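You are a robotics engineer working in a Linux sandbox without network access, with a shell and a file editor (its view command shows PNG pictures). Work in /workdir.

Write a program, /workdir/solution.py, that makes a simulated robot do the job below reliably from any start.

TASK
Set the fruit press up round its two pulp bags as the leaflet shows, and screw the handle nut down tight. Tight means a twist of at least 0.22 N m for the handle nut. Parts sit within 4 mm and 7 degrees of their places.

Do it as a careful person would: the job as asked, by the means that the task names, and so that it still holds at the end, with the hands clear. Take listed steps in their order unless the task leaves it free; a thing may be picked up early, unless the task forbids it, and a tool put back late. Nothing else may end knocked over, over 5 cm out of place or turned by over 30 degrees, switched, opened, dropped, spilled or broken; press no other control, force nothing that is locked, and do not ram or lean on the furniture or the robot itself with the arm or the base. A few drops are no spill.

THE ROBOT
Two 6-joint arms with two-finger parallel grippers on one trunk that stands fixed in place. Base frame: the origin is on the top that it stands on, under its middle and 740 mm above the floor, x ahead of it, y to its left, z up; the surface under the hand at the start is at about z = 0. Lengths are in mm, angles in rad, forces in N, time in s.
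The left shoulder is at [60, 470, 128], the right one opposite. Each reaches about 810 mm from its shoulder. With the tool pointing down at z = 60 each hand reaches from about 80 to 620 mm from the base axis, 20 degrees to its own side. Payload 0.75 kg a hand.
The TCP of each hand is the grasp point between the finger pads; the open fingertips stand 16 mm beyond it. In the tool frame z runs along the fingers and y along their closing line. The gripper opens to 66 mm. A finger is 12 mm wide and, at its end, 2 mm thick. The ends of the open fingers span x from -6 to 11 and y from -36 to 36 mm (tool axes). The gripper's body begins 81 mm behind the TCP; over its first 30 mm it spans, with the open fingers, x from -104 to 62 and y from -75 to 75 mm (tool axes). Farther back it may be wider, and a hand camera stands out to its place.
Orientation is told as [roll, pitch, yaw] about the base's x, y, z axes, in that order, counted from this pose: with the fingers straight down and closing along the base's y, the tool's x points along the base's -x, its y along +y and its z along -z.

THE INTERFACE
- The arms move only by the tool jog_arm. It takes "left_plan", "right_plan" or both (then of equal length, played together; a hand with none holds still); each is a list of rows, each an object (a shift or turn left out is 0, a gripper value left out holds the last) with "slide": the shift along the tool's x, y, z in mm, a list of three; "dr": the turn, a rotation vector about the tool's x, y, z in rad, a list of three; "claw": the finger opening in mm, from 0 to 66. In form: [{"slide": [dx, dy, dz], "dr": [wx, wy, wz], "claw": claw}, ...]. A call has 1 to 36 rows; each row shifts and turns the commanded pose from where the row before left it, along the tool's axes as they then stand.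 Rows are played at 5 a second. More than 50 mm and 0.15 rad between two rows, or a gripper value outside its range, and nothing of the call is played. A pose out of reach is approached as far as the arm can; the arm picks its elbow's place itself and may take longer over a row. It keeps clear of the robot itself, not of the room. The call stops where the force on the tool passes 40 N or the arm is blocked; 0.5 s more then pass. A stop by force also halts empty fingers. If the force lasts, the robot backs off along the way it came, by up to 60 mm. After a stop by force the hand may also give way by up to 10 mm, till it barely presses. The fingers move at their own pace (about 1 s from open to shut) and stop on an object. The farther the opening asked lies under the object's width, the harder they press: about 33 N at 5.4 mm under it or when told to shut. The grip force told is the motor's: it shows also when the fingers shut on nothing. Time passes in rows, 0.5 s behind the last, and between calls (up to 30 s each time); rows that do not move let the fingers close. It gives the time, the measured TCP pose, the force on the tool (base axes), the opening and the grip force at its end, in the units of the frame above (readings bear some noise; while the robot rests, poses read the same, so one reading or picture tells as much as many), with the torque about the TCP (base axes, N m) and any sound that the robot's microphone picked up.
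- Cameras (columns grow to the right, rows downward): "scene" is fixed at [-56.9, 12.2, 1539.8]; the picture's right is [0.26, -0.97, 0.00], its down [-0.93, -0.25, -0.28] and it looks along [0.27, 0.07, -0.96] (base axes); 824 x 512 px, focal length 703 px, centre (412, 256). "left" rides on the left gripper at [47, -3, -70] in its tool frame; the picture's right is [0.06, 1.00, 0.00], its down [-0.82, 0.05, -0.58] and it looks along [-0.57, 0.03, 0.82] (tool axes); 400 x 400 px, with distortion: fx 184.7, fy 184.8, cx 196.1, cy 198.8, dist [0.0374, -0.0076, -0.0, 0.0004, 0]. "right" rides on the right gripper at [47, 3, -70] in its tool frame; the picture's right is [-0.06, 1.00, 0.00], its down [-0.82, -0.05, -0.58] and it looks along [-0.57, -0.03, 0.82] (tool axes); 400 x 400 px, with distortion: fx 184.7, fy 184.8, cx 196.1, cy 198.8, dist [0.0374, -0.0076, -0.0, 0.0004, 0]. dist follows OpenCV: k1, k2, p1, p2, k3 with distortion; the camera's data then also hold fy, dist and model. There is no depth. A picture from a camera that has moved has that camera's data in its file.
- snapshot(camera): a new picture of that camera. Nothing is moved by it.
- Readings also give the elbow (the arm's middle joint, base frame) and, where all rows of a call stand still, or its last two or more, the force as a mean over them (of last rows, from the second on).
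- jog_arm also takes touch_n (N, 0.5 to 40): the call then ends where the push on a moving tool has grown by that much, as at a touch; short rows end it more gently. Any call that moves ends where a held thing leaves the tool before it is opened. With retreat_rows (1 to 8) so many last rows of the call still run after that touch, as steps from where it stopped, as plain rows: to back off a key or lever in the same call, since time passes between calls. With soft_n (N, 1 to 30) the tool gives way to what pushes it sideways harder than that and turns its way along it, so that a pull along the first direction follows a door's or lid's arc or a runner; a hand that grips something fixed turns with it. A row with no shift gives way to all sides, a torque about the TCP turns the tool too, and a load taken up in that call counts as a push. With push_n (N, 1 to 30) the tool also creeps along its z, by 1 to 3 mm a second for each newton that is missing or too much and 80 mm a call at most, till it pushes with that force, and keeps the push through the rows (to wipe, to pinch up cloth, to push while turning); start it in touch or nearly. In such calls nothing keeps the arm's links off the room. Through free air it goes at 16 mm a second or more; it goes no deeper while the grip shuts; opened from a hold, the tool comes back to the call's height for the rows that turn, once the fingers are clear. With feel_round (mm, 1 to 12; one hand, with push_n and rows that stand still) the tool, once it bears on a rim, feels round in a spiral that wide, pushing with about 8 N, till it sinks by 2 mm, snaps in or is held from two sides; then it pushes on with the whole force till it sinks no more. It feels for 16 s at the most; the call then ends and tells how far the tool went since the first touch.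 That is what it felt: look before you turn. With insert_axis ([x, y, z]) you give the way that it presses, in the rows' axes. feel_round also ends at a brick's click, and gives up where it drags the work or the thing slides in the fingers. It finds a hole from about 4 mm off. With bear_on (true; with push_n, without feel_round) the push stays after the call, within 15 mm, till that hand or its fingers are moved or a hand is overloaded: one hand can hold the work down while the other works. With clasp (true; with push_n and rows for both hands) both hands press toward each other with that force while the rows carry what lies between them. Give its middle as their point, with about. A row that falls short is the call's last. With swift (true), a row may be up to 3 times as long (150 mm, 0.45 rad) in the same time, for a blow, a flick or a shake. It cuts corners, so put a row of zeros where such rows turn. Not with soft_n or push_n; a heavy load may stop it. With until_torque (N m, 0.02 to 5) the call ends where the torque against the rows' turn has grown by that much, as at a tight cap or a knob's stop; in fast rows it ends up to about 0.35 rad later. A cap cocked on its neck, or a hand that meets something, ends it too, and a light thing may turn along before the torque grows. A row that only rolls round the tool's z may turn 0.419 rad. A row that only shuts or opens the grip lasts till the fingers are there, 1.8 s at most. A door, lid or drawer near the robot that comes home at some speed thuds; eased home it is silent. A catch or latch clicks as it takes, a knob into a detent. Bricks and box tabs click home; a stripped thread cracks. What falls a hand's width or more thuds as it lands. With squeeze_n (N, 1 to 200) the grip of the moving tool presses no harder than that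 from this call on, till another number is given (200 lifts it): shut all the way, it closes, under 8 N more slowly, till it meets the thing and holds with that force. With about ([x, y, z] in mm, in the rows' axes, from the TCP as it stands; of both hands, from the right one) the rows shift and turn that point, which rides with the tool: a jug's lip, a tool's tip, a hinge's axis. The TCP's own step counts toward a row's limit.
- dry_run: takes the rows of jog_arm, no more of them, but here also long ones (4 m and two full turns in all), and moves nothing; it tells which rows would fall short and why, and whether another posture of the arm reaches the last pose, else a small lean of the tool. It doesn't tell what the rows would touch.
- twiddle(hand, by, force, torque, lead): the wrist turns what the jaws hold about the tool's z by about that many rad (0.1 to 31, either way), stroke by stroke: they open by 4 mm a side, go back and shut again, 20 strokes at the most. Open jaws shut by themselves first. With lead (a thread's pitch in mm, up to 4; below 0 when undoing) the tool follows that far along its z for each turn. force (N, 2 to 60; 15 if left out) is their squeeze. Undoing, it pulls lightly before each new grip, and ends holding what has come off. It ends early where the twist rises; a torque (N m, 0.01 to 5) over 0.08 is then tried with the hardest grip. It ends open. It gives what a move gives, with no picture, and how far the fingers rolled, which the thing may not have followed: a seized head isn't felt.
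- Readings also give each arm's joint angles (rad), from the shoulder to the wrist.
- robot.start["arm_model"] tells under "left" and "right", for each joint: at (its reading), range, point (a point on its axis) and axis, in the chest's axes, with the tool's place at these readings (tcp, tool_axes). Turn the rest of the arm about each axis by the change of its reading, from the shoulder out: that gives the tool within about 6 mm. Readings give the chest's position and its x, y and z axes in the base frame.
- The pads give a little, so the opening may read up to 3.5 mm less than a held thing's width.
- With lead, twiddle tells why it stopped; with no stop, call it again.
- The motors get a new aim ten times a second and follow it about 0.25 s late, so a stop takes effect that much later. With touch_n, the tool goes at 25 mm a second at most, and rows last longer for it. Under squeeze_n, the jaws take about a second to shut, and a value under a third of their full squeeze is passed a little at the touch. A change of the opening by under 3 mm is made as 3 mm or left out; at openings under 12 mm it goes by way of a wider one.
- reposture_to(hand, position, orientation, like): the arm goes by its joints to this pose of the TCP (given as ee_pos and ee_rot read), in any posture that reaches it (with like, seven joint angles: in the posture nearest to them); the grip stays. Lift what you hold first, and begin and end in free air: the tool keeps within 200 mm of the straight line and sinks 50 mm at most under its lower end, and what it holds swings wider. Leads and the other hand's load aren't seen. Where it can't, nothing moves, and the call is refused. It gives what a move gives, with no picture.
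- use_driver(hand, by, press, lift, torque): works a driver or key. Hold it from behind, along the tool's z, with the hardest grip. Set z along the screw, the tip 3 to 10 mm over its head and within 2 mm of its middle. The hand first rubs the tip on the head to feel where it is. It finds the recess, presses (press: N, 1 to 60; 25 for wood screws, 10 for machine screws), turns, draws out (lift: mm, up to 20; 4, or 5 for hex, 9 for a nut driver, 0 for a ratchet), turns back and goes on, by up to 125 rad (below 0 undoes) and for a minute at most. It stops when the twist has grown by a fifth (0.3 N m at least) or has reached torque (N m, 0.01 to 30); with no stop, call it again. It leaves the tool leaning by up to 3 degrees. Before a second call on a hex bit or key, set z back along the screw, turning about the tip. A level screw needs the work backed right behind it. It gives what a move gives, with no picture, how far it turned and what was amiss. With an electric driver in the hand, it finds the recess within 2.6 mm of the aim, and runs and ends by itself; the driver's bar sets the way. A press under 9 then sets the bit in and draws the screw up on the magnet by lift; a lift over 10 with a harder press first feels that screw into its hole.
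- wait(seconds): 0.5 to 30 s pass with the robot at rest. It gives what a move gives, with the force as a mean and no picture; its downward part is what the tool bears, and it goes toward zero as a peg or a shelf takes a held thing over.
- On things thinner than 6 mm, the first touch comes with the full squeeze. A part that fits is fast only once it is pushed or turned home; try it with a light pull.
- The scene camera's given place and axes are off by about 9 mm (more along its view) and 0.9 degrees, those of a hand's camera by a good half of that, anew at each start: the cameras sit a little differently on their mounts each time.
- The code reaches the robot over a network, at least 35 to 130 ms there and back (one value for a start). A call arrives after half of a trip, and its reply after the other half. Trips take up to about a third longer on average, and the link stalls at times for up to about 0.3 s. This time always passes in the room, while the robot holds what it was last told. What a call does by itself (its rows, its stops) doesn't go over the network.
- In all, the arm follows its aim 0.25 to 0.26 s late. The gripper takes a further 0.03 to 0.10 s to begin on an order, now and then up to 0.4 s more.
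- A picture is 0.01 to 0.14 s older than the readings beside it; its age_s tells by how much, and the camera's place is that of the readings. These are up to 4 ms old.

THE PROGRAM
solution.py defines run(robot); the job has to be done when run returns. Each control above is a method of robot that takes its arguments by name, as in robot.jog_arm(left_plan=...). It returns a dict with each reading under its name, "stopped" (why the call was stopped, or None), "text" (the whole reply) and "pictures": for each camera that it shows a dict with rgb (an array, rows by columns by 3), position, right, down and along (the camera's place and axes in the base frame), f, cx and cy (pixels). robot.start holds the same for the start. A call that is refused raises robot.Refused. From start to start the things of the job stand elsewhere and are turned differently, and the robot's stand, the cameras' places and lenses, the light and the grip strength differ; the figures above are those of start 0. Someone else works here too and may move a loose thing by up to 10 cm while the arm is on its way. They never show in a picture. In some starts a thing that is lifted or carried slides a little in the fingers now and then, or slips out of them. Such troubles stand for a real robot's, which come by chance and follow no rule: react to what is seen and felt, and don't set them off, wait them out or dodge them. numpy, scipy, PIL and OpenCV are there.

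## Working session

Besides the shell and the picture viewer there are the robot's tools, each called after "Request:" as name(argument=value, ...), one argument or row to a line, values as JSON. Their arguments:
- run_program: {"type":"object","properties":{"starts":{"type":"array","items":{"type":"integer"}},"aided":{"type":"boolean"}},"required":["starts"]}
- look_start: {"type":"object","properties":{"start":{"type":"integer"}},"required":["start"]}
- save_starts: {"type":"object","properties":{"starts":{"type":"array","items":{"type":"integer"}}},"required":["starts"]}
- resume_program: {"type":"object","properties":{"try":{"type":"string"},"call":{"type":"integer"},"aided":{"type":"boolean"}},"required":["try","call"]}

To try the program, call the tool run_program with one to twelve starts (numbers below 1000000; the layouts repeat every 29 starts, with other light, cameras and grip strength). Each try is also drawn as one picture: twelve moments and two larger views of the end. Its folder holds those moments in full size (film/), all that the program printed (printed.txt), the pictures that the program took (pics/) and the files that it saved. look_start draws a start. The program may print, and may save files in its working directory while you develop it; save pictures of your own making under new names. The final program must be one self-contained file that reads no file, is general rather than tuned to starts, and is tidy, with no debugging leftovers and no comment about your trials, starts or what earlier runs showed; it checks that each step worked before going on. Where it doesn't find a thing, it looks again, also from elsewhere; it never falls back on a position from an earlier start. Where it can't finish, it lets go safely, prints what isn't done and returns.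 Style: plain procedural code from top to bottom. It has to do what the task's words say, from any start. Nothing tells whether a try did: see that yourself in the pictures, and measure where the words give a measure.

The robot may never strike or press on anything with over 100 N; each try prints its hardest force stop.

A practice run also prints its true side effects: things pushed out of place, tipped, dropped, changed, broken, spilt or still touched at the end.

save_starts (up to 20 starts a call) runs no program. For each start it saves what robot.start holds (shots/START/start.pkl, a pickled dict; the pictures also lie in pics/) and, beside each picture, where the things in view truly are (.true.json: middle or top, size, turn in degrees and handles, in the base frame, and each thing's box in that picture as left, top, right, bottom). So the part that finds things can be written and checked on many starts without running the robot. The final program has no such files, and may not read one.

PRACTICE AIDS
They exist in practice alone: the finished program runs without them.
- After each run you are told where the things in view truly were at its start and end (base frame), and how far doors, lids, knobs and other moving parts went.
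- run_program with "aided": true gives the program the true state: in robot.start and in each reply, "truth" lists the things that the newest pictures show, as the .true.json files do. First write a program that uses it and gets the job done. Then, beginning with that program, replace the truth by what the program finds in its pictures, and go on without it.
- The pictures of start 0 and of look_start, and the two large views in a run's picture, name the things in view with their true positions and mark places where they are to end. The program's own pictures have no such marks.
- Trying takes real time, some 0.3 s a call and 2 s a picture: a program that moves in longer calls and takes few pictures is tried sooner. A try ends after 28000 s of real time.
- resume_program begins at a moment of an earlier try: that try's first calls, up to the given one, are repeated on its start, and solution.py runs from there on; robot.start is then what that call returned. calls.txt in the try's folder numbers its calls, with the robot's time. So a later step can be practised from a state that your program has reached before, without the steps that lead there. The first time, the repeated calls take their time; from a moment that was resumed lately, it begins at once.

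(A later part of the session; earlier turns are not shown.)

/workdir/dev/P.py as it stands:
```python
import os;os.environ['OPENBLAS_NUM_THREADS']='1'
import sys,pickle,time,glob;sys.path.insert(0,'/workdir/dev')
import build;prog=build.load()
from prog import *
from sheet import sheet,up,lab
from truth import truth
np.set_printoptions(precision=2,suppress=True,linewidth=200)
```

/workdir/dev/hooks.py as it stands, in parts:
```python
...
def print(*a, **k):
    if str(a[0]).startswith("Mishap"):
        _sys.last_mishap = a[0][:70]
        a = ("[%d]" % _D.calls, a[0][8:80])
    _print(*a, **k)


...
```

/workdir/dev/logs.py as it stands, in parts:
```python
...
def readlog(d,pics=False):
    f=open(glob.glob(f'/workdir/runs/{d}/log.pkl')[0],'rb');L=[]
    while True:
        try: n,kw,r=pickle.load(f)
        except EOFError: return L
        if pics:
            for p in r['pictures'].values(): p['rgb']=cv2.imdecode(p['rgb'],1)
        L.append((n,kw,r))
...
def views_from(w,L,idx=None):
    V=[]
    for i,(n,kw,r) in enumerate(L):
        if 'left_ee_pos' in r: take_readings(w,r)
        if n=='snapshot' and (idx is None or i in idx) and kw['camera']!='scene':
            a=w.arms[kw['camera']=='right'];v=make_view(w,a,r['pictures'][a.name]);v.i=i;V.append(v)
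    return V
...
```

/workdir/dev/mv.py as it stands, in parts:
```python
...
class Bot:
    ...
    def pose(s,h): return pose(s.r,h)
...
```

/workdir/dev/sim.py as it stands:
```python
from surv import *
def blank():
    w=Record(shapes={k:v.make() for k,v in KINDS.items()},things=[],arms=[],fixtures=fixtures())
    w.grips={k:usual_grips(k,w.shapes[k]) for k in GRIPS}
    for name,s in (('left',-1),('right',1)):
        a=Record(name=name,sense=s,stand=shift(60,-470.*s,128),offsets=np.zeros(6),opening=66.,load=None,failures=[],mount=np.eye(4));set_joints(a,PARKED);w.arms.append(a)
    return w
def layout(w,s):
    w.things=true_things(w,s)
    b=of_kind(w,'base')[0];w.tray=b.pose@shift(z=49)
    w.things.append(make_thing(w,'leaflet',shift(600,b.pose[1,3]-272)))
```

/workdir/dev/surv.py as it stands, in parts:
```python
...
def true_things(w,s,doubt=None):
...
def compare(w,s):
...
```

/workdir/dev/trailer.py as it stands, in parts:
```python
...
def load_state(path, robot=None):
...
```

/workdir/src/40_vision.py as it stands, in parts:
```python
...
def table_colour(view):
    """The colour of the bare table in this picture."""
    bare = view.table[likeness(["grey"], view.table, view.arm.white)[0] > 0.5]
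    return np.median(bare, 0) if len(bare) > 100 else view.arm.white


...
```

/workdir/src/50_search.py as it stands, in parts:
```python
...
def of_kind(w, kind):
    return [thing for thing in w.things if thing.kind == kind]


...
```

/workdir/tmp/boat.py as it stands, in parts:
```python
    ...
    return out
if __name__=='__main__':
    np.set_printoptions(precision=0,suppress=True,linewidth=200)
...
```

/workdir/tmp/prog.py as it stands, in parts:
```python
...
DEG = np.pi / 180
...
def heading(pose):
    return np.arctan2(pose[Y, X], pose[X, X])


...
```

```bash
cd /workdir && cat src/40_vision.py
```

```text
# ---------------------------------------------------------------- pictures

# Hue (degrees), hue tolerance and the least and most saturation, in log(R/G), log(B/G).
TINTS = {"red": (-5, 22, 0.25, 9), "purple": (42, 26, 0.25, 9), "green": (-150, 45, 0.15, 9),
         "wood": (-60, 20, 0.2, 0.9), "brass": (-77, 13, 0.6, 9)}
JOINT_DOUBT = np.array([0.9, 0.45, 0.35, 2.5, 2, 2.5]) * DEG
MOUNT_DOUBT = spread(0.4, 0.4, 0.4, 0.2, 0.2, 0.2)
STAND_DOUBT = spread(5.5, 2.5, 0.4, 0.3, 0.3, 0.1)
ARM_PLAY = spread(0.7, 0.7, 0.7, 0.15, 0.15, 0.15)


def ramp(value, width):
    return np.clip(0.5 + value / width, 0, 1)


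def likeness(colours, rgb, white):
    """How well pixels match each named colour, from 0 to 1; white is the bare table's colour."""
    level = (rgb + 6) / (white + 6)
    red, blue = np.log(level[..., 0] / level[..., 1]), np.log(level[..., 2] / level[..., 1])
    hue, strength = np.arctan2(blue, red), np.hypot(red, blue)
    plain = ramp(0.3 - strength, 0.2)
    matches = []
    for colour in colours:
        if colour in TINTS:
            middle, tolerance, least, most = TINTS[colour]
            match = (ramp(tolerance - abs(wrap(hue - middle * DEG)) / DEG, 12)
                     * ramp(strength - least, least * 0.7) * ramp(most - strength, 0.4))
        elif colour == "dark":
            match = plain * ramp(0.62 - level[..., 1], 0.25)
        elif colour == "pale":
            match = plain * ramp(level[..., 1] - 1.1, 0.2)
        else:
            match = plain
        if colour == "wood":
            glaring = ramp(rgb[..., 0] - 242, 12) * ramp(-blue - 0.1, 0.1) * ramp(0.3 - red, 0.1)
            match = np.maximum(match, glaring)
        if colour == "brass":
            match = np.maximum(match, ramp(rgb[..., :2].min(-1) - 222, 30) * ramp(-blue, 0.1))
        matches.append(match)
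    return matches


def camera_pose(picture):
    pose = shift(*picture["position"])
    axes = np.array([picture["right"], picture["down"], picture["along"]]).T
    pose[:3, :3] = Rotation.from_matrix(axes).as_matrix()
    return pose


def project(lens, points):
    """Pixels of points given in the camera's frame."""
    depth = np.maximum(points[..., Z], 1)
    x, y = points[..., X] / depth, points[..., Y] / depth
    square = np.minimum(x * x + y * y, 3)
    gain = 1 + square * (lens.k1 + square * lens.k2)
    return np.stack([x * gain * lens.fx + lens.cx, y * gain * lens.fy + lens.cy], -1)


def sample(image, pixels):
    pixels = pixels.astype(np.float32)
    return cv2.remap(image, pixels[..., 0], pixels[..., 1], cv2.INTER_LINEAR,
                     borderMode=cv2.BORDER_REPLICATE)


def in_sight(view, points):
    """Pixels of points in the camera's frame, and which are in the picture, clear of the robot."""
    pixels = project(view.lens, points)
    height, width = view.near.shape
    inside = ((pixels[..., 0] > 3) & (pixels[..., 0] < width - 4)
              & (pixels[..., 1] > 3) & (pixels[..., 1] < height - 4) & (points[..., Z] > 8))
    index = np.where(inside[..., None], pixels + 0.5, 0).astype(int)
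    return pixels, inside & (points[..., Z] < view.near[index[..., 1], index[..., 0]])


def robot_depth(w, view, size):
    """For each pixel, the depth from which the robot itself is in the way."""
    near = np.full(size, 5000, np.int16)
    pieces = [(piece, arm is view.arm) for arm in w.arms for piece in
              arm_pieces(arm, arm.joints, arm.opening)[len(HAND_BOXES) * (arm is view.arm):]]
    seen = [(apply(inv(view.pose), piece), own) for piece, own in pieces]
    for points, own in sorted(seen, key=lambda item: -item[0][:, Z].min()):
        chords = np.linspace(points[:, None], points[None], 7).reshape(-1, 3)
        chords = chords[chords[:, Z] > 3]
        if len(chords):
            hull = cv2.convexHull(np.clip(project(view.lens, chords), -2000, 2000).astype(np.int32))
            depth = int(chords[:, Z].min())
            cv2.fillConvexPoly(near, hull, depth)
            cv2.polylines(near, [hull], True, depth, 5 if own else 3)
    return near


def make_view(w, arm, picture):
    joints = solve_joints(arm.told, camera_pose(picture) @ inv(arm.told.mount))
    view = Record(arm=arm, lens=arm.lens, joints=joints, pose=tool_pose(arm, joints) @ arm.mount,
                  rgb=cv2.GaussianBlur(np.asarray(picture["rgb"], np.uint8), (0, 0), 0.6))
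    view.near = robot_depth(w, view, view.rgb.shape[:2])
    spots = corners(np.arange(20, 700, 10), np.arange(-520, 520, 10), [0])
    pixels, clear = in_sight(view, apply(inv(view.pose), spots))
    view.table = view.rgb[tuple(pixels[clear].astype(int).T[::-1])].astype(np.float32)
    view.white = table_colour(view)
    return view


def table_colour(view):
    """The colour of the bare table in this picture."""
    bare = view.table[likeness(["grey"], view.table, view.arm.white)[0] > 0.5]
    return np.median(bare, 0) if len(bare) > 100 else view.arm.white


def balance_white(w, views):
    for arm in w.arms:
        arm.white = np.median(np.vstack([view.table for view in views if view.arm is arm]), 0)
    for view in views:
        view.white = table_colour(view)


def mount_from_fingers(arm, rgb, opening):
    """Where the camera truly sits on the hand, from the outline of the fingers in its picture."""
    sides = [((9.07, 1.44, 15.77), (17.26, 19.04, -25), 1, np.linspace(0.06, 0.8, 14)),
             ((-0.96, 0.04, 15.77), (-15.49, 4.02, -25), -1, np.linspace(0.06, 0.8, 14)),
             ((9.07, 0.04, 15.77), (-0.96, 0.04, 15.77), -1, np.linspace(0.25, 0.75, 4))]
    points, runs = [], []
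    for finger in (1, -1):
        for start, end, sense, shares in sides:
            start, end = (np.array([start, end]) + (0, opening / 2, 0)) * (1, finger, 1)
            points += [start + share * (end - start) for share in shares]
            runs += [sense * finger * unit(end - start)] * len(shares)
    points, ahead = (apply(inv(arm.told.mount), np.add(points, k * np.array(runs))) for k in (0, 1))
    across = unit(project(arm.lens, ahead) - project(arm.lens, points))[:, ::-1] * (-1, 1)
    bright = cv2.GaussianBlur(np.asarray(rgb, np.float32).max(2), (0, 0), 0.8)
    offset = np.zeros(3)
    for pitch, count, gap, ceiling in ((1.2, 13, 2, 110), (0.4, 4, 1, 255), (0.1, 4, 1, 255)):
        trials = offset + pitch * corners(*[range(-count, count + 1)] * 3)
        pixels = project(arm.lens, points - trials[:, None])
        image = np.minimum(bright, ceiling)
        contrast = sample(image, pixels - gap * across) - sample(image, pixels + gap * across)
        offset = trials[contrast.mean(1).argmax()]
    return arm.told.mount @ shift(*offset)


# ---------------------------------------------------------------- fitting shapes to pictures

def covered(points, triangles):
    """Which points lie behind one of the triangles, all in the camera's frame."""
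    a, b, c = triangles.astype(np.float32).swapaxes(0, 1)
    normal = np.cross(b - a, c - a)
    height = (normal * a).sum(1)
    a, b, c, normal, height = (part[height < 0] for part in (a, b, c, normal, height))
    points = (points - 0.8 * unit(points)).astype(np.float32)
    hit = points @ normal.T < height
    for u, v in ((a, b), (b, c), (c, a)):
        hit &= points @ np.cross(u, v).T <= 0
    return hit.any(1)


def hidden(view, points, scene):
    """Which points, in the camera's frame, lie behind a thing of the scene."""
    behind = np.zeros(len(points), bool)
    rays, to_camera = unit(points), inv(view.pose)
    for thing in scene:
        seen = to_camera @ thing.pose
        middle = apply(seen, thing.shape.middle)[0]
        close = ~behind & (middle @ middle - (rays @ middle) ** 2 < thing.shape.radius ** 2)
        if close.any():
            behind[close] = covered(points[close], apply(seen, thing.shape.triangles))
    return behind


def edge_points(view, thing, scene):
    """Points on the thing's edges that the view should show, in the thing's own frame."""
    seen = inv(view.pose) @ thing.pose
    start, end, one, other = thing.shape.edges.swapaxes(0, 1)
    toward = inv(seen)[:3, 3] - start
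    front, also = (toward * one).sum(1) > 0, (toward * other).sum(1) > 0
    chosen = np.flatnonzero((front != also) | (thing.shape.sharp & front & also))
    a, b = (project(view.lens, apply(seen, ends[chosen])) for ends in (start, end))
    lengths = np.minimum(norm(a - b, axis=1), 400) / 3
    marks = np.arange(0.5, lengths.sum())
    slot = np.searchsorted(np.cumsum(lengths), marks)
    edge = chosen[slot]
    run = (end - start)[edge]
    points = end[edge] - run * ((np.cumsum(lengths)[slot] - marks) / lengths[slot])[:, None]
    outward = (np.cross(run, toward[edge]) * (one + other)[edge]).sum(1)
    run = unit(run) * np.where(outward < 0, -1, 1)[:, None]
    clear = in_sight(view, apply(seen, points))[1]
    clear[clear] = ~hidden(view, apply(seen, points[clear]), scene)
    points, run, edge = points[clear], run[clear], edge[clear]
    rays = unit(apply(seen, points))
    beside = 2000 * (rays + 0.012 * unit(np.cross(rays, run @ seen[:3, :3].T)))
    alike = [item for item in scene if item.shape.colour == thing.shape.colour]
    stark = (front != also)[edge] & ~hidden(view, beside, alike) & (thing.shape.colour != "grey")
    return Record(view=view, thing=thing, points=points, runs=run, stark=stark,
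                  drawn=thing.shape.drawn[edge])


def find_edges(pair, span):
    """Looks for edges up to span pixels to either side of where the pair's points should be."""
    view, seen = pair.view, inv(pair.view.pose) @ pair.thing.pose
    points = apply(seen, pair.points)
    pixels = project(view.lens, points)
    along = unit(project(view.lens, apply(seen, pair.points + 0.05 * pair.runs)) - pixels)
    across = along[:, ::-1] * (-1, 1)
    pitch = 1.0 if span > 4 else 0.5
    offsets = np.arange(-span - 3, span + 3.01, pitch)
    line = pixels[:, None] + offsets[:, None] * across[:, None]
    profile = sum(sample(view.rgb, line + k * along[:, None]) / np.float32(3) for k in (-1.2, 0, 1.2))
    match = likeness([pair.thing.shape.colour], profile, view.white)[0]
    far, close = int(2 / pitch), int(1 / pitch)
    slope = norm(profile[:, 2:] - profile[:, :-2], axis=2) / (3.46 * pitch)
    index = np.arange(far + close, len(offsets) - far - close)
    before, peak, after = slope[:, index - 2], slope[:, index - 1], slope[:, index]
    inner, outer = match[:, index - far], match[:, index + far]
    fitting = np.where(pair.stark[:, None], inner * (1 - 0.8 * outer), 0.6 * inner * (1 + outer) / 2)
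    fitting = np.where(pair.drawn[:, None], 0.6 * np.maximum(inner, outer), fitting)
    worth = (peak > before) * (peak >= after) * ramp(peak - 5, 7) * (0.04 + 0.96 * fitting)
    place = offsets[index] + pitch * (before - after) / np.minimum(
        2 * (before + after) - 4 * peak, -1e-6)
    best = np.argsort(-worth, 1)[:, :5]
    pair.offsets, pair.worth = (np.take_along_axis(part, best, 1) for part in (place, worth))
    gradient = np.stack([((project(view.lens, points + 0.01 * axis) - pixels) * across).sum(1)
                         for axis in np.eye(3)], 1) @ view.pose[:3, :3].T * 100
    pair.rates = np.c_[gradient, np.cross(apply(view.pose, points), gradient)]
    pair.noise = np.hypot(0.45, 0.3 * norm(gradient, axis=1))


def calibration_twists(view):
    """How one standard error in each joint, the camera's mount and the arm's stand moves a view."""
    arm = view.arm
    return np.c_[joint_twists(arm, view.joints) * JOINT_DOUBT,
                 twists(view.pose @ inv(arm.mount)) @ MOUNT_DOUBT, twists(arm.stand) @ STAND_DOUBT]


def adjust(views, things, scene, spans, carrier=None, free_views=True, calibrate=False):
    """Moves views and things, each within its doubt, till their edges lie on the pictures' edges.

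    A held thing moves with the carrier's view. Each thing is told its support: the share of its
    edge points that found an edge. Returns the unknowns, in standard errors, by their owners.
    """
    causes = {id(view): {id(view): twists(view.pose @ inv(view.arm.mount)) @ ARM_PLAY}
              if free_views else {} for view in views}
    if calibrate:
        for view in views:
            causes[id(view)][view.arm.name] = calibration_twists(view)
    for thing in things:
        causes[id(thing)] = {id(thing): twists(thing.pose) @ thing.doubt}
        if thing.held:
            causes[id(thing)].update(causes[id(carrier)])
    widths = {key: block.shape[1] for cause in causes.values() for key, block in cause.items()}
    slots = {key: slice(end - widths[key], end)
             for key, end in zip(widths, np.cumsum(list(widths.values())))}
    size = sum(widths.values())
    basis = {owner: np.zeros((6, size)) for owner in causes}
    for owner, cause in causes.items():
        for key, block in cause.items():
            basis[owner][:, slots[key]] = block
    origins = [(item, item.pose) for item in views + things]
    pairs = [edge_points(view, thing, scene) for view in views for thing in things]
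    pairs = [pair for pair in pairs if len(pair.points) >= 6]
    unknowns, earlier = np.zeros(size), np.zeros(size)
    if calibrate:
        for view in views:
            earlier[slots[view.arm.name]] = view.arm.errors
    for span in spans:
        for pair in pairs:
            find_edges(pair, span)
        before = unknowns
        for blur in np.geomspace(span / 2, max(span / 5, 0.5), 4):
            information, pull = np.eye(size), -unknowns - earlier
            for pair in pairs:
                lever = basis[id(pair.thing)] - basis[id(pair.view)]
                used = np.flatnonzero(lever.any(0))
                miss = pair.offsets - (pair.rates @ (lever @ (unknowns - before)))[:, None]
                votes = pair.worth * np.exp(-0.5 * (miss / np.maximum(blur, pair.noise)[:, None]) ** 2)
                total = votes.sum(1)
                weight = min(1, 80 / len(total)) / (total + 0.3) / np.maximum(blur, pair.noise) ** 2
                stiffness = pair.rates.T @ (pair.rates * (weight * total)[:, None])
                information[np.ix_(used, used)] += lever[:, used].T @ stiffness @ lever[:, used]
                pull += lever.T @ (pair.rates.T @ (weight * (votes * miss).sum(1)))
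                pair.support = np.minimum(votes.max(1) / 0.5, 1)
            unknowns = unknowns + np.linalg.solve(information, pull)
        for item, origin in origins:
            item.pose = origin @ step_pose(np.linalg.solve(twists(origin), basis[id(item)] @ unknowns))
    for item, _ in origins:
        support = np.concatenate([[0]] + [pair.support for pair in pairs
                                          if item is pair.thing or item is pair.view])
        item.support, item.points_seen = support.mean(), len(support) - 1
    return Record(unknowns=unknowns, slots=slots, covariance=inv(information), pairs=pairs)
```

```bash
cd /workdir && cat dev/logs.py; grep -n "def compare" -A28 dev/*.py | cut -d- -f3- | cut -c1-220 | head -60; ls runs | wc -l; for d in runs/0{11,12,13,14,17,18,19,20,21}_*; do echo -n "$(basename $d) "; grep -h " map " $d/printed.txt | head -1 | cut -d' ' -f4,7- ; done 2>/dev/null | awk 'NF>2 || $2!=22' 
```

```text
from surv import *
def readlog(d,pics=False):
    f=open(glob.glob(f'/workdir/runs/{d}/log.pkl')[0],'rb');L=[]
    while True:
        try: n,kw,r=pickle.load(f)
        except EOFError: return L
        if pics:
            for p in r['pictures'].values(): p['rgb']=cv2.imdecode(p['rgb'],1)
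        L.append((n,kw,r))
def lags(d):
    L=readlog(d);out={}
    for h,s in (('left',-1),('right',1)):
        a=Record(sense=s,stand=shift(60,-470.*s,128),offsets=np.zeros(6));aim=rp(L[0][2],h);R=[]
        for i,(n,kw,r) in enumerate(L):
            if n!='jog_arm': continue
            path=[aim]
            for row in kw.get(h+'_plan',[]):
                aim=aim@step_pose(np.r_[row.get('slide',[0]*3),row.get('dr',[0]*3)]);path.append(aim)
            if r['stopped']: break
            R.append(Record(i=i,t=r['time'],moved=h+'_plan' in kw,c=solve_joints(a,np.array(path)),q=solve_joints(a,rp(r,h)),F=np.array(r[h+'_ft_force']),w=r[h+'_grip_width'],gf=r[h+'_gripper_force'],aim=aim,M=rp(r,h)))
        out[h]=R
    return out
def world_from(L):
    return make_world(Record(start=L[0][2]))
def views_from(w,L,idx=None):
    V=[]
    for i,(n,kw,r) in enumerate(L):
        if 'left_ee_pos' in r: take_readings(w,r)
        if n=='snapshot' and (idx is None or i in idx) and kw['camera']!='scene':
            a=w.arms[kw['camera']=='right'];v=make_view(w,a,r['pictures'][a.name]);v.i=i;V.append(v)
    return V
def state(d,n):
    return load_state(glob.glob(f'/workdir/runs/{d}/state_{n:02d}_*')[0],None)
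dev/surv.py:40:def compare(w,s):
    T=true_things(w,s);T=[t for t in T if of_kind(w,t.kind)]
    A=np.array([th.pose[:3,3] for th in T]);B=np.array([min((x.pose[:3,3] for x in of_kind(w,th.kind)),key=lambda x:norm(x-th.pose[:3,3])) for th in T]);ok=norm(A-B,axis=1)<30;A=A[ok];B=B[ok]
    off=np.eye(4);off[:3,:3]=Rotation.align_vectors(A-A.mean(0),B-B.mean(0))[0].as_matrix();off[:3,3]=A.mean(0)-off[:3,:3]@B.mean(0)
    out=[]
    for th in T:
        c=min(of_kind(w,th.kind),key=lambda x:norm((off@x.pose-th.pose)[:3,3]));d=inv(th.pose)@off@c.pose;P=KINDS[th.kind].period;out.append('%s %.1f/%.0f'%(th.kind[:2],norm(d[:3,3]),(heading(d)/DEG+P/2)%P-P/2))
    return 'n=%d scale %.2f%% '%(len(w.things),100*(np.sqrt(B.var(0).sum()/A.var(0).sum())-1))+' '.join(out)+'\n   merit '+' '.join('%s %.2f'%(t.kind[:2],t.merit) for t in w.things),off
80
011_start0 011_start1 22 ba 0.42 ra 0.68 le 0.43 fl 0.67 ba 0.85 ba 0.78 ho 0.44 pl 0.80 wa 0.41 nu 0.78 st 0.66 st 0.66 st 0.63 st 0.62 st 0.63 st 0.60 st 0.61 st 0.50 bo 0.77 bo 0.67 bl 0.79 bl 0.74
011_start10 011_start11 011_start12 011_start13 011_start3 011_start4 011_start6 011_start8 012_start0 22 ba 0.42 ra 0.66 le 0.42 fl 0.61 ba 0.87 ba 0.75 ho 0.46 pl 0.70 wa 0.39 nu 0.69 st 0.69 st 0.62 st 0.62 st 0.59 st 0.58 st 0.59 st 0.55 st 0.51 bo 0.70 bo 0.66 bl 0.73 bl 0.68
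012_start3 21 ba 0.46 ra 0.63 le 0.41 fl 0.75 ba 0.91 ba 0.86 ho 0.48 pl 0.83 nu 0.79 st 0.72 st 0.72 st 0.71 st 0.69 st 0.68 st 0.64 st 0.63 st 0.20 bo 0.73 bo 0.70 bl 0.83 bl 0.79
012_start4 22 ba 0.40 ra 0.59 le 0.45 fl 0.72 ba 0.86 ba 0.85 ho 0.45 pl 0.82 wa 0.40 nu 0.76 st 0.69 st 0.67 st 0.66 st 0.69 st 0.67 st 0.63 st 0.56 st 0.52 bo 0.70 bo 0.61 bl 0.85 bl 0.75
012_start6 22 ba 0.44 ra 0.63 le 0.51 fl 0.67 ba 0.90 ba 0.70 ho 0.42 pl 0.81 wa 0.39 nu 0.67 st 0.60 st 0.60 st 0.59 st 0.58 st 0.57 st 0.58 st 0.56 st 0.59 bo 0.68 bo 0.63 bl 0.83 bl 0.68
013_start3 014_start14 22 ba 0.47 ra 0.56 le 0.55 fl 0.73 ba 0.89 ba 0.86 ho 0.41 pl 0.84 wa 0.54 nu 0.72 st 0.70 st 0.68 st 0.72 st 0.67 st 0.66 st 0.64 st 0.64 bo 0.71 bo 0.70 bl 0.89 bl 0.83 st 0.57
014_start15 22 ba 0.34 ra 0.67 le 0.48 fl 0.57 ba 0.84 ba 0.73 ho 0.40 pl 0.75 wa 0.28 nu 0.67 st 0.63 st 0.61 st 0.64 st 0.58 st 0.56 st 0.52 st 0.50 st 0.51 bo 0.60 bo 0.57 bl 0.77 bl 0.69
014_start3 21 ba 0.47 ra 0.63 le 0.49 fl 0.76 ba 0.91 ba 0.86 ho 0.62 pl 0.85 wa 0.47 nu 0.81 st 0.72 st 0.71 st 0.71 st 0.72 st 0.67 st 0.69 st 0.65 bo 0.76 bo 0.74 bl 0.88 bl 0.82
014_start4 22 ba 0.42 ra 0.53 le 0.53 fl 0.72 ba 0.86 ba 0.84 ho 0.58 pl 0.85 wa 0.51 nu 0.77 st 0.70 st 0.69 st 0.68 st 0.68 st 0.71 st 0.65 st 0.62 st 0.58 bo 0.69 bo 0.62 bl 0.86 bl 0.79
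014_start6 22 ba 0.45 ra 0.41 le 0.54 fl 0.68 ba 0.91 ba 0.75 ho 0.54 pl 0.80 wa 0.58 nu 0.67 st 0.70 st 0.64 st 0.63 st 0.63 st 0.63 st 0.60 st 0.60 st 0.63 bo 0.71 bo 0.65 bl 0.85 bl 0.72
017_start16 22 ba 0.34 le 0.37 wa 0.37
017_start22 21 ba 0.36 ho 0.32
017_start23 22 wa 0.35
018_start23 22 wa 0.36
019_start10 22 wa 0.36
019_start13 22 st 0.40 st 0.27
019_start22 21 ba 0.35 ho 0.30
019_start8 22 ho 0.38
020_start30 22 ba 0.39
020_start32 21 
020_start36 22 ba 0.38
020_start38 22 ba 0.39
020_start45 21 
020_start51 21 ba 0.39 le 0.37 ho 0.33
020_start52 22 st 0.29
021_start36 22 ba 0.38
021_start52 22 st 0.30
```

```bash
cd /workdir && sed -n 1,39p dev/surv.py | cut -c1-220; ls runs | tr '\n' ' '; cat > tmp/c3.py <<'EOF'
import sys;sys.path.insert(0,'dev')
from sim import *
w=blank()
for s in range(29):
    T=true_things(w,s);r=[t for t in T if t.kind=='rack']
    print(s,[(*(inv(r[0].pose)@t.pose)[:3,3].round().astype(int).tolist(),round(heading(inv(r[0].pose)@t.pose)/DEG)) if r else t.pose[:3,3].round() for t in T if t.kind=='stave' and t.pose[2,3]>3])
EOF
timeout 100 python tmp/c3.py
```

```text
from P import *
def world(L):
    w=Record(shapes={k:v.make() for k,v in KINDS.items()},things=[],arms=[])
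    for l,(name,s) in zip(L,(('left',-1),('right',1))):
        p=l['pic'];r=l['r']
        arm=Record(name=name,sense=s,stand=shift(60,-470.*s,128),offsets=np.zeros(6),errors=np.zeros(18),opening=66.,lens=Record(fx=p['f'],fy=p['fy'],cx=p['cx'],cy=p['cy'],k1=p['dist'][0],k2=p['dist'][1]))
        arm.told=Record(sense=s,stand=arm.stand,offsets=np.zeros(6),mount=inv(rp(r,name))@camera_pose(p));arm.mount=mount_from_fingers(arm,p['rgb'],r[name+'_grip_width'])
        rgb=p['rgb'][:150].reshape(-1,3).astype(np.float32);arm.white=np.median(rgb[likeness(['grey'],rgb,np.array([128,120,108.]))[0]>.3],0)
        w.arms.append(arm)
    return w
def rp(r,h):
    M=shift(*r[h+'_ee_pos']);M[:3,:3]=Rotation.from_euler('xyz',r[h+'_ee_rot']).as_matrix();return M@FINGERS_DOWN
def views(w,L,tags=('survey',)):
    V=[]
    for l in L:
        if l['tag'] in tags and l['cam']!='scene':
            for a in w.arms: a.joints=solve_joints(a.told,rp(l['r'],a.name));a.opening=l['r'][a.name+'_grip_width']
            V.append(make_view(w,w.arms[l['cam']=='right'],l['pic']))
    return V
def draw(v,things,f=2,box=None,mask=True):
    im=v.rgb.copy()
    if mask: im[...,2][v.near<4000]=np.minimum(im[...,2][v.near<4000].astype(int)+50,255)
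    x0,y0,x1,y1=box or (0,0,400,400);im=up(im[y0:y1,x0:x1],f)
    for t in things:
        p=edge_points(v,t,things)
        for u in project(v.lens,apply(inv(v.pose)@t.pose,p.points)): cv2.circle(im,tuple(np.round(((u-[x0,y0]+.5)*f-.5)*8).astype(int)),6,(0,255,255),-1,cv2.LINE_AA,3)
    return im
KIND={'press base':('base',90),'cage floor':('floor',90),'oak stave':('stave',90),'cage hoop':('hoop',90),'pulp bag':('bag',90),'half-moon board':('board',90),'press block':('block',90)}
def true_things(w,s,doubt=None):
    T=[]
    for t in truth(s):
        if t['name'] not in KIND: continue
        k,d=KIND[t['name']]
        pose=shift(t['centre'][0],t['centre'][1],max(0,t['foot_top_z'][0]))@turn(Z,(t['yaw']+d)*DEG)
        if k=='bag': pose=pose@shift(-0.75)
        if k=='base': pose=pose@shift(3.2)
        T.append(make_thing(w,k,pose,spread(.4,.4,.2,.01,.01,.5) if doubt is None else doubt))
    return T

003_start10 004_start10 005_start13 006_start13 007_start13 008_start13 009_start17 009_start2 009_start21 009_start5 009_start7 009_start9 010_start2 010_start9 011_start0 011_start1 011_start10 011_start11 011_start12 011_start13 011_start3 011_start4 011_start6 011_start8 012_start0 012_start3 012_start4 012_start6 013_start3 014_start14 014_start15 014_start3 014_start4 014_start6 015_start14 016_start14 017_start1 017_start16 017_start18 017_start19 017_start20 017_start22 017_start23 017_start24 017_start25 017_start26 017_start27 017_start28 018_start1 018_start12 018_start20 018_start23 018_start25 018_start27 018_start28 018_start9 019_start10 019_start11 019_start12 019_start13 019_start2 019_start22 019_start5 019_start8 020_start30 020_start32 020_start33 020_start35 020_start36 020_start38 020_start45 020_start47 020_start50 020_start51 020_start52 020_start55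 021_start35 021_start36 021_start52 021_start55 0 [array([476., 435.,   8.])]
1 []
2 [array([494., 380.,   8.])]
3 [array([452., 463.,   8.])]
4 []
5 []
6 []
7 []
8 []
9 [array([510., 259.,   8.]), array([544., 505.,   8.])]
10 [array([507., 534.,   8.])]
11 []
12 []
13 [array([511., 469.,   8.])]
14 [array([537., 449.,   8.])]
15 []
16 [array([511., 299.,   8.])]
17 [array([426., 195.,   8.])]
18 [array([515., 502.,   8.])]
19 []
20 [array([456., 388.,   8.])]
21 []
22 [array([537., 465.,   8.])]
23 [array([507., 394.,   8.])]
24 []
25 []
26 []
27 []
28 []
```

```bash
cd /workdir && cat > tmp/c4.py <<'EOF'
import sys;sys.path.insert(0,'dev')
from logs import *
prog.say=lambda *a:None
RUNS='017_start16 017_start18 017_start20 017_start22 017_start23 018_start9 018_start20 018_start23 019_start10 019_start13 019_start2 019_start22 020_start32 020_start38 020_start45 020_start47 020_start51 020_start52 021_start52 014_start14 014_start3'.split()
def load(d):
    L=readlog(d,True);w=load_state(glob.glob(f'runs/{d}/state_01_*')[0])
    V=views_from(w,L,range(54));
    for v in V: v.white=table_colour(v)
    return w,V
def report(w,s):
    off=compare(w,s)[1];out=[]
    for th in true_things(w,s):
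        if th.kind!='stave': continue
        c=min(of_kind(w,'stave'),key=lambda x:norm((off@x.pose-th.pose)[:3,3]));d=inv(th.pose)@off@c.pose
        if th.pose[2,3]>3 or norm(d[:3,3])>3 or abs(heading(d))>6*DEG:
            r=inv(of_kind(w,'rack')[0].pose)@inv(off)@th.pose
            out.append('[rack x%.0f y%.0f yaw%.0f] err %.1f/%.0f merit %.2f'%(r[0,3],r[1,3],heading(r)/DEG,norm(d[:3,3]),heading(d)/DEG,c.merit))
    return ' '.join(out)+' n=%d others>=%.2f'%(len(of_kind(w,'stave')),min(t.merit for t in of_kind(w,'stave') if t.pose[2,3]<3))
if __name__=='__main__':
  for d in RUNS:
    w=load_state(glob.glob(f'runs/{d}/state_01_*')[0]);s=int(d.split('start')[1])%29
    print(d,s,report(w,s),flush=True)
EOF
timeout 300 python tmp/c4.py
```

```text
017_start16 16 [rack x2 y-102 yaw171] err 0.9/-1 merit 0.43 [rack x130 y219 yaw-127] err 7.5/-168 merit 0.61 n=8 others>=0.45
017_start18 18 [rack x209 y123 yaw-157] err 7.4/176 merit 0.68 [rack x6 y101 yaw-1] err 1.5/-0 merit 0.68 n=8 others>=0.67
017_start20 20 [rack x6 y44 yaw-178] err 2.1/-1 merit 0.51 n=8 others>=0.51
017_start22 22 [rack x1 y58 yaw151] err 99.3/177 merit 0.63 n=7 others>=0.50
017_start23 23 [rack x-3 y-7 yaw-145] err 1.3/-1 merit 0.54 n=8 others>=0.53Traceback (most recent call last):
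  File "/workdir/tmp/c4.py", line 21, in <module>
    w=load_state(glob.glob(f'runs/{d}/state_01_*')[0]);s=int(d.split('start')[1])%29
                 ~~~~~~~~~~~~~~~~~~~~~~~~~~~~~~~~~^^^
IndexError: list index out of range
```

```bash
cd /workdir && sed -i "s/^RUNS=\(.*\)$/RUNS=[d for d in \1 if glob.glob(f'runs\/{d}\/state_01_*')]/" tmp/c4.py && timeout 300 python tmp/c4.py
```

```text
017_start16 16 [rack x2 y-102 yaw171] err 0.9/-1 merit 0.43 [rack x130 y219 yaw-127] err 7.5/-168 merit 0.61 n=8 others>=0.45
017_start18 18 [rack x209 y123 yaw-157] err 7.4/176 merit 0.68 [rack x6 y101 yaw-1] err 1.5/-0 merit 0.68 n=8 others>=0.67
017_start20 20 [rack x6 y44 yaw-178] err 2.1/-1 merit 0.51 n=8 others>=0.51
017_start22 22 [rack x1 y58 yaw151] err 99.3/177 merit 0.63 n=7 others>=0.50
017_start23 23 [rack x-3 y-7 yaw-145] err 1.3/-1 merit 0.54 n=8 others>=0.53
019_start10 10 [rack x-2 y133 yaw32] err 1.8/-1 merit 0.55 n=8 others>=0.50
019_start13 13 [rack x1 y68 yaw-20] err 47.9/-157 merit 0.27 n=8 others>=0.40
019_start2 2 [rack x35 y29 yaw0] err 1.1/-1 merit 0.62 [rack x-33 y212 yaw-4] err 3.2/-1 merit 0.53 n=8 others>=0.52
019_start22 22 [rack x2 y59 yaw151] err 0.7/-0 merit 0.54 [rack x-107 y145 yaw-137] err 5.9/-166 merit 0.42 n=8 others>=0.42
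020_start32 3 [rack x-7 y61 yaw163] err 1.5/-0 merit 0.47 n=8 others>=0.64
020_start38 9 [rack x0 y-142 yaw148] err 0.8/0 merit 0.57 [rack x34 y104 yaw-0] err 1.5/0 merit 0.52 n=8 others>=0.49
020_start45 16 [rack x2 y-102 yaw171] err 2.4/-1 merit 0.53 [rack x130 y219 yaw-127] err 8.3/-178 merit 0.61 n=8 others>=0.61
020_start47 18 [rack x209 y123 yaw-157] err 7.1/176 merit 0.66 [rack x6 y101 yaw-1] err 1.6/-1 merit 0.59 n=8 others>=0.58
020_start51 22 [rack x1 y58 yaw151] err 49.4/31 merit 0.51 n=8 others>=0.46
020_start52 23 [rack x-5 y217 yaw-172] err 4.0/176 merit 0.58 [rack x-2 y-7 yaw-145] err 8.2/164 merit 0.29 n=8 others>=0.58
021_start52 23 [rack x-5 y217 yaw-172] err 3.7/177 merit 0.57 [rack x-2 y-7 yaw-145] err 8.9/163 merit 0.30 n=8 others>=0.57
014_start14 14 [rack x-435 y-195 yaw-46] err 3.5/-1 merit 0.66 [rack x-1 y36 yaw-177] err 1.8/-1 merit 0.57 [rack x202 y71 yaw-40] err 3.5/0 merit 0.70 n=8 others>=0.64
014_start3 3 [rack x-7 y61 yaw163] err 1.5/0 merit 0.63 n=8 others>=0.70
```

```bash
cd /workdir && cat src/55_fallen.py; grep -n "====\|RECOVER\|SEEK\|SURVEY\|CLOSELY\|RECHECK" runs/020_start51/trace.txt | cut -c1-170 | head -40
```

```text
# ---------------------------------------------------------------- finding things that have fallen

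def evidence(w, views, colour, spot, reach_out):
    """For each cell round a spot, how strongly the views speak for an unknown thing of this colour."""
    axes = [at + np.arange(-reach_out, reach_out, CELL) for at in spot[:2]] + [np.arange(-CELL, 275, CELL)]
    cells = np.stack(np.meshgrid(*axes, indexing="ij"), -1).astype(np.float32)
    votes, voices = np.zeros((2,) + cells.shape[:3], np.float32)
    for view in views:
        depth = depth_of(view, w.things)
        alike = depth_of(view, [thing for thing in w.things if thing.shape.colour == colour])
        match = likeness([colour], view.rgb.astype(np.float32), view.white)[0].astype(np.float32)
        match = np.maximum(match, cv2.dilate(match, np.ones((3, 3))) - 0.3)
        marked = texture(view) * (1 - cv2.dilate(view.known_edges, np.ones((5, 5))))
        news = np.where(alike < np.minimum(depth + 5, NOTHING), 0.1 + 0.6 * marked, 1)
        if colour == "grey":
            news *= np.maximum(marked, cv2.dilate(depth, np.ones((7, 7))) < NOTHING)
        gain = (match * news - 1.5 * (1 - match)).astype(np.float32)
        for rows in np.array_split(np.arange(len(cells)), len(cells) // 20):
            points = apply(inv(view.pose).astype(np.float32), cells[rows].reshape(len(rows), -1, 3))
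            pixels, clear = in_sight(view, points)
            weight = (clear * (points[..., Z] < sample(depth, pixels) + 8)
                      * np.clip((800 - points[..., Z]) / 400, 0, 1)).reshape(votes[rows].shape)
            votes[rows] += weight * sample(gain, pixels).reshape(weight.shape)
            voices[rows] += weight
    volume = Record(values=np.pad((votes / (voices + 1.5))[1:-1, 1:-1, 1:-1], 1, constant_values=-2),
                    origin=cells[0, 0, 0])
    known = np.vstack([w.fixtures] + [apply(thing.pose, thing.shape.skin) for thing in w.things])
    np.minimum.at(volume.values, cell_index(volume, known), -0.3)
    return volume


def cell_index(volume, points):
    index = ((points - volume.origin) / CELL + 0.5).astype(int)
    return tuple(np.moveaxis(np.clip(index, 0, np.array(volume.values.shape) - 1), -1, 0))


def likely_poses(volume, shape, count):
    """Poses of any kind in which the shape fills the volume's best cells, by a random climb."""
    if volume.values.max() < 0.1:
        return []
    random, size = np.random.default_rng(0), 12000
    points = random.choice(shape.skin, 90) - shape.middle
    odds = np.clip(volume.values.ravel().astype(float), 1e-3, None) ** 5
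    seeds = np.unravel_index(random.choice(len(odds), size, p=odds / odds.sum()), volume.values.shape)
    poses = shift(*(volume.origin + CELL * np.transpose(seeds)).T)
    poses[:, :3, :3] = Rotation.from_quat(random.normal(size=(size, 4))).as_matrix()
    poses = poses @ shift(*-random.choice(points, size).T)
    scores = volume.values[cell_index(volume, apply(poses, points))].mean(1)
    for keep, rounds, step in ((3000, 8, 9), (1000, 20, 6), (400, 40, 3), (200, 40, 1.5)):
        best = np.argsort(-scores)[:keep]
        poses, scores = poses[best], scores[best]
        for _ in range(rounds):
            nudge = random.normal(size=(keep, 6)) * step * (random.random((keep, 6)) < 0.45)
            trials = shift(*nudge.T[:3])
            trials[:, :3, :3] = Rotation.from_rotvec(nudge[:, 3:] * 2 / shape.radius).as_matrix()
            trials = poses @ trials
            gains = volume.values[cell_index(volume, apply(trials, points))].mean(1)
            poses[gains > scores], scores = trials[gains > scores], np.maximum(gains, scores)
    chosen, skin = [], cKDTree(shape.skin - shape.middle)
    for pose in poses[np.argsort(-scores)][:(scores > 0.05).sum()]:
        if all(skin.query(apply(inv(other) @ pose, points))[0].max() > 9 for other in chosen):
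            chosen.append(pose)
        if len(chosen) == count:
            break
    return [pose @ shift(*-shape.middle) for pose in chosen]


def mark_known_edges(w, view):
    """Notes where in the picture the edges of the known things run."""
    view.known_edges = np.zeros(view.near.shape, np.uint8)
    for thing in w.things:
        points = apply(inv(view.pose) @ thing.pose, edge_points(view, thing, w.things).points)
        for column, row in np.round(project(view.lens, points)).astype(int).tolist():
            cv2.circle(view.known_edges, (column, row), 2, 1, -1)


def free_fit(w, views, kind, pose):
    """The thing fitted from this pose on, free to tilt and rise, and weighed by what it newly explains."""
    thing = make_thing(w, kind, pose)
    views = views_of(views, some_points(thing.shape, pose), 8)
    for spans in ((6, 4), (3, 2)):
        thing.doubt = twists(shift(*thing.shape.middle)) @ spread(3, 3, 3, 5, 5, 5)
        fit = adjust(views, [thing], w.things + [thing], spans, free_views=False)
    fresh = np.zeros(1)
    for pair in fit.pairs:
        pixels = project(pair.view.lens, apply(inv(pair.view.pose) @ thing.pose, pair.points))
        fresh = np.r_[fresh, pair.support[sample(pair.view.known_edges, pixels[None])[0] == 0]]
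    thing.support, thing.points_seen = fresh.mean(), len(fresh)
    thing.merit = merit_of(w, views, thing)
    thing.weight = thing.merit ** 2 * np.sqrt(len(fresh))
    return thing


def has_sunk(w, nut):
    """Whether the nut has slid down the spindle unturned, as it does only when it is upside down."""
    return on_spindle(w, nut) and middle_of(nut)[Z] - w.tray[Z, 3] < STEPS["nut"].offset[Z] + 10


def come_to_rest(w, views, thing):
    """The fitted thing, set on the table if it seems to lie there, and upright if it may be."""
    shape, pose = thing.shape, thing.pose
    if pose[Z, Z] < 0 and thing.kind in REVERSIBLE:
        pose = pose @ flips(shape)[1]
    if thing.kind == "nut" and pose[Z, Z] > 0 and has_sunk(w, thing):
        pose = pose @ flips(shape)[1]
    feet = corners(*np.c_[shape.low, shape.high][:2], [0])
    if pose[Z, Z] > 0.99 and abs(apply(pose, feet) - apply(grounded(w, pose), feet)).max() < 4:
        return best_fit(w, views, thing.kind, [grounded(w, pose)], 2)
    lowest = apply(pose, shape.skin)[:, Z].min()
    thing.pose = shift(z=-lowest) @ pose if lowest < 2.5 else pose
    return thing


def laid_flat(shape, pose):
    """The pose turned by quarters in all ways about its middle, and set on the table."""
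    turns = np.tile(np.eye(4), (24, 1, 1))
    turns[:, :3, :3] = Rotation.create_group("O").as_matrix()
    poses = pose @ shift(*shape.middle) @ turns @ shift(*-shape.middle)
    return shift(z=-apply(poses, shape.skin)[..., Z].min(1)) @ poses


def plausible(w, thing):
    """Whether a fit is over the table and rests on it or on a known thing."""
    skin, (x, y, _) = apply(thing.pose, thing.shape.skin), middle_of(thing)
    known = cKDTree(np.vstack([apply(item.pose, item.shape.skin) for item in w.things]))
    lowest = skin[:, Z].min()
    return (x > -30 and abs(y) < SIDE_WALLS and lowest > -8
            and (lowest < 5 or known.query(skin[::3], distance_upper_bound=6)[0].min() < 6))


def seek(w, views, kind, spots, reach_out, hints=(), ruled_out=()):
    """The best fit round the spots for one more thing of this kind, whichever way it lies, or None."""
    shape, poses = w.shapes[kind], list(hints)
    for view in views:
        mark_known_edges(w, view)
    for spot in spots:
        volume = evidence(w, views_of(views, points_round(spot), 9), shape.colour, spot, reach_out)
        poses += likely_poses(volume, shape, 8)
    fits = sorted((free_fit(w, views, kind, pose) for pose in poses), key=lambda fit: -fit.weight)
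    poses = [pose for fit in fits[:3] for pose in fit.pose @ flips(shape)[1:]]
    if fits and fits[0].merit < 0.6:
        poses += list(laid_flat(shape, fits[0].pose))
    fits += [free_fit(w, views, kind, pose) for pose in poses]
    for fit in sorted(fits, key=lambda fit: -fit.weight):
        if fit.merit > LEAST_MERIT / 2 and plausible(w, fit) and all(
                norm(middle_of(fit) - place) > 30 for place in ruled_out):
            return come_to_rest(w, views, fit)
    return None
3:[3 8] SURVEY missing ['base', 'rack', 'leaflet', 'floor', 'bag', 'hoop', 'plate', 'washer', 'nut', 'stave', 'board', 'block']
4:[53 126] RECOVER None None
5:[53 126] SURVEY missing ['stave']
50:[101 297] SEEK stave 20 views 15 spots: stave 0.35 at [510. 340.  21.] up [-0.27  0.96 -0.  ] cpu 71
73:[118 367] SEEK stave 7 views 1 spots: stave 0.51 at [536. 359.  17.] up [ 0.97 -0.24 -0.01] cpu 77
74:[118 367] CLOSELY True False
75:[118 367] ==== MOVE 1 floor left press usual tilt 30/30 w 17 from [350. 317.  12.] to [396. 101.  50.] lift [ 0.  0. 38.] cpu 78
109:[143 410] ==== MOVE 2 block left table usual tilt 30/30 w 24 from [578.  35.  17.] to [355. 375.   0.] lift [ 0.  0. 38.] cpu 81
139:[165 441] ==== MOVE 3 bag right press usual tilt 30/30 w 39 from [ 535. -158.   46.] to [364. 101.  56.] lift [ 0.  0. 38.] cpu 84
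174:[191 480] ==== MOVE 4 bag right table usual tilt 0/0 w 41 from [ 543. -300.   46.] to [230.   0.   0.] lift [ 0.  0. 38.] cpu 87
210:[219 520] ==== MOVE 5 bag left press usual tilt 20/20 w 39 from [231.  -3.  46.] to [427. 101.  56.] lift [ 0.  0. 38.] cpu 90
249:[249 580] ==== MOVE 6 stave left press usual tilt 10/10 w 42 from [603. 393.  60.] to [443. 148.  56.] lift [ 0.  0. 38.] cpu 98
282:[273 613] ==== MOVE 7 stave left press usual tilt 10/10 w 42 from [427. 561.  60.] to [349. 148.  56.] lift [ 0.  0. 38.] cpu 101
315:[297 652] ==== MOVE 8 stave left press usual tilt 30/30 w 9 from [203. 368.  60.] to [396.  35.  56.] lift [ 0.  0. 38.] cpu 104
357:[329 698] ==== MOVE 9 stave left press usual tilt 40/40 w 9 from [631. 464.  60.] to [349.  54.  56.] lift [ 0.  0. 38.] cpu 107
391:[355 743] ==== MOVE 10 stave left press usual tilt 30/30 w 9 from [431. 638.  60.] to [462. 101.  56.] lift [ 0.  0. 38.] cpu 110
429:[384 779] ==== MOVE 11 stave left press usual tilt 30/30 w 9 from [584. 182.  60.] to [395. 168.  56.] lift [ 0.  0. 38.] cpu 113
458:[404 804] ==== MOVE 12 stave left table usual tilt 30/30 w 42 from [647. 175.  60.] to [230. 275.   0.] lift [ 0.  0. 38.] cpu 117
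484:[423 846] ==== MOVE 13 stave left press usual tilt 30/30 w 9 from [233. 275.  61.] to [329. 101.  56.] lift [ 0.  0. 38.] cpu 119
520:[449 889] RECOVER None Mishap: a stave is not to be found or not to be reached.
544:[466 940] SEEK stave 7 views 1 spots: stave 0.37 at [538. 357.  12.] up [-0.99  0.11  0.02] cpu 129
545:[466 940] CLOSELY True False
546:[466 940] RECOVER None Mishap: a stave is not to be found or not to be reached.
567:[480 987] SEEK stave 7 views 1 spots: stave 0.43 at [538. 357.   9.] up [-0.97  0.26 -0.01] cpu 136
568:[480 987] CLOSELY True False
569:[480 987] RECOVER None Mishap: a stave is not to be found or not to be reached.
591:[496 1034] SEEK stave 7 views 1 spots: stave 0.37 at [539. 356.   9.] up [-0.99  0.12 -0.05] cpu 144
592:[496 1034] CLOSELY True False
593:[496 1034] RECOVER None Mishap: a stave is not to be found or not to be reached.
615:[512 1084] SEEK stave 7 views 1 spots: stave 0.39 at [538. 356.   9.] up [-0.97 -0.24 -0.  ] cpu 151
616:[512 1084] CLOSELY True False
617:[512 1084] RECOVER None Mishap: a stave is not to be found or not to be reached.
638:[526 1129] SEEK stave 7 views 1 spots: stave 0.44 at [538. 356.   9.] up [-0.97 -0.26 -0.01] cpu 160
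639:[526 1129] CLOSELY True False
640:[526 1129] RECOVER None Mishap: a stave is not to be found or not to be reached.
661:[541 1177] SEEK stave 7 views 1 spots: stave 0.41 at [539. 361.  11.] up [-0.96 -0.28  0.03] cpu 168
662:[541 1177] CLOSELY True False
663:[541 1177] RECOVER None Mishap: a stave is not to be found or not to be reached.
684:[555 1216] SEEK stave 7 views 1 spots: stave 0.39 at [539. 361.  10.] up [-1.    0.09  0.01] cpu 176
685:[555 1216] CLOSELY True False
```

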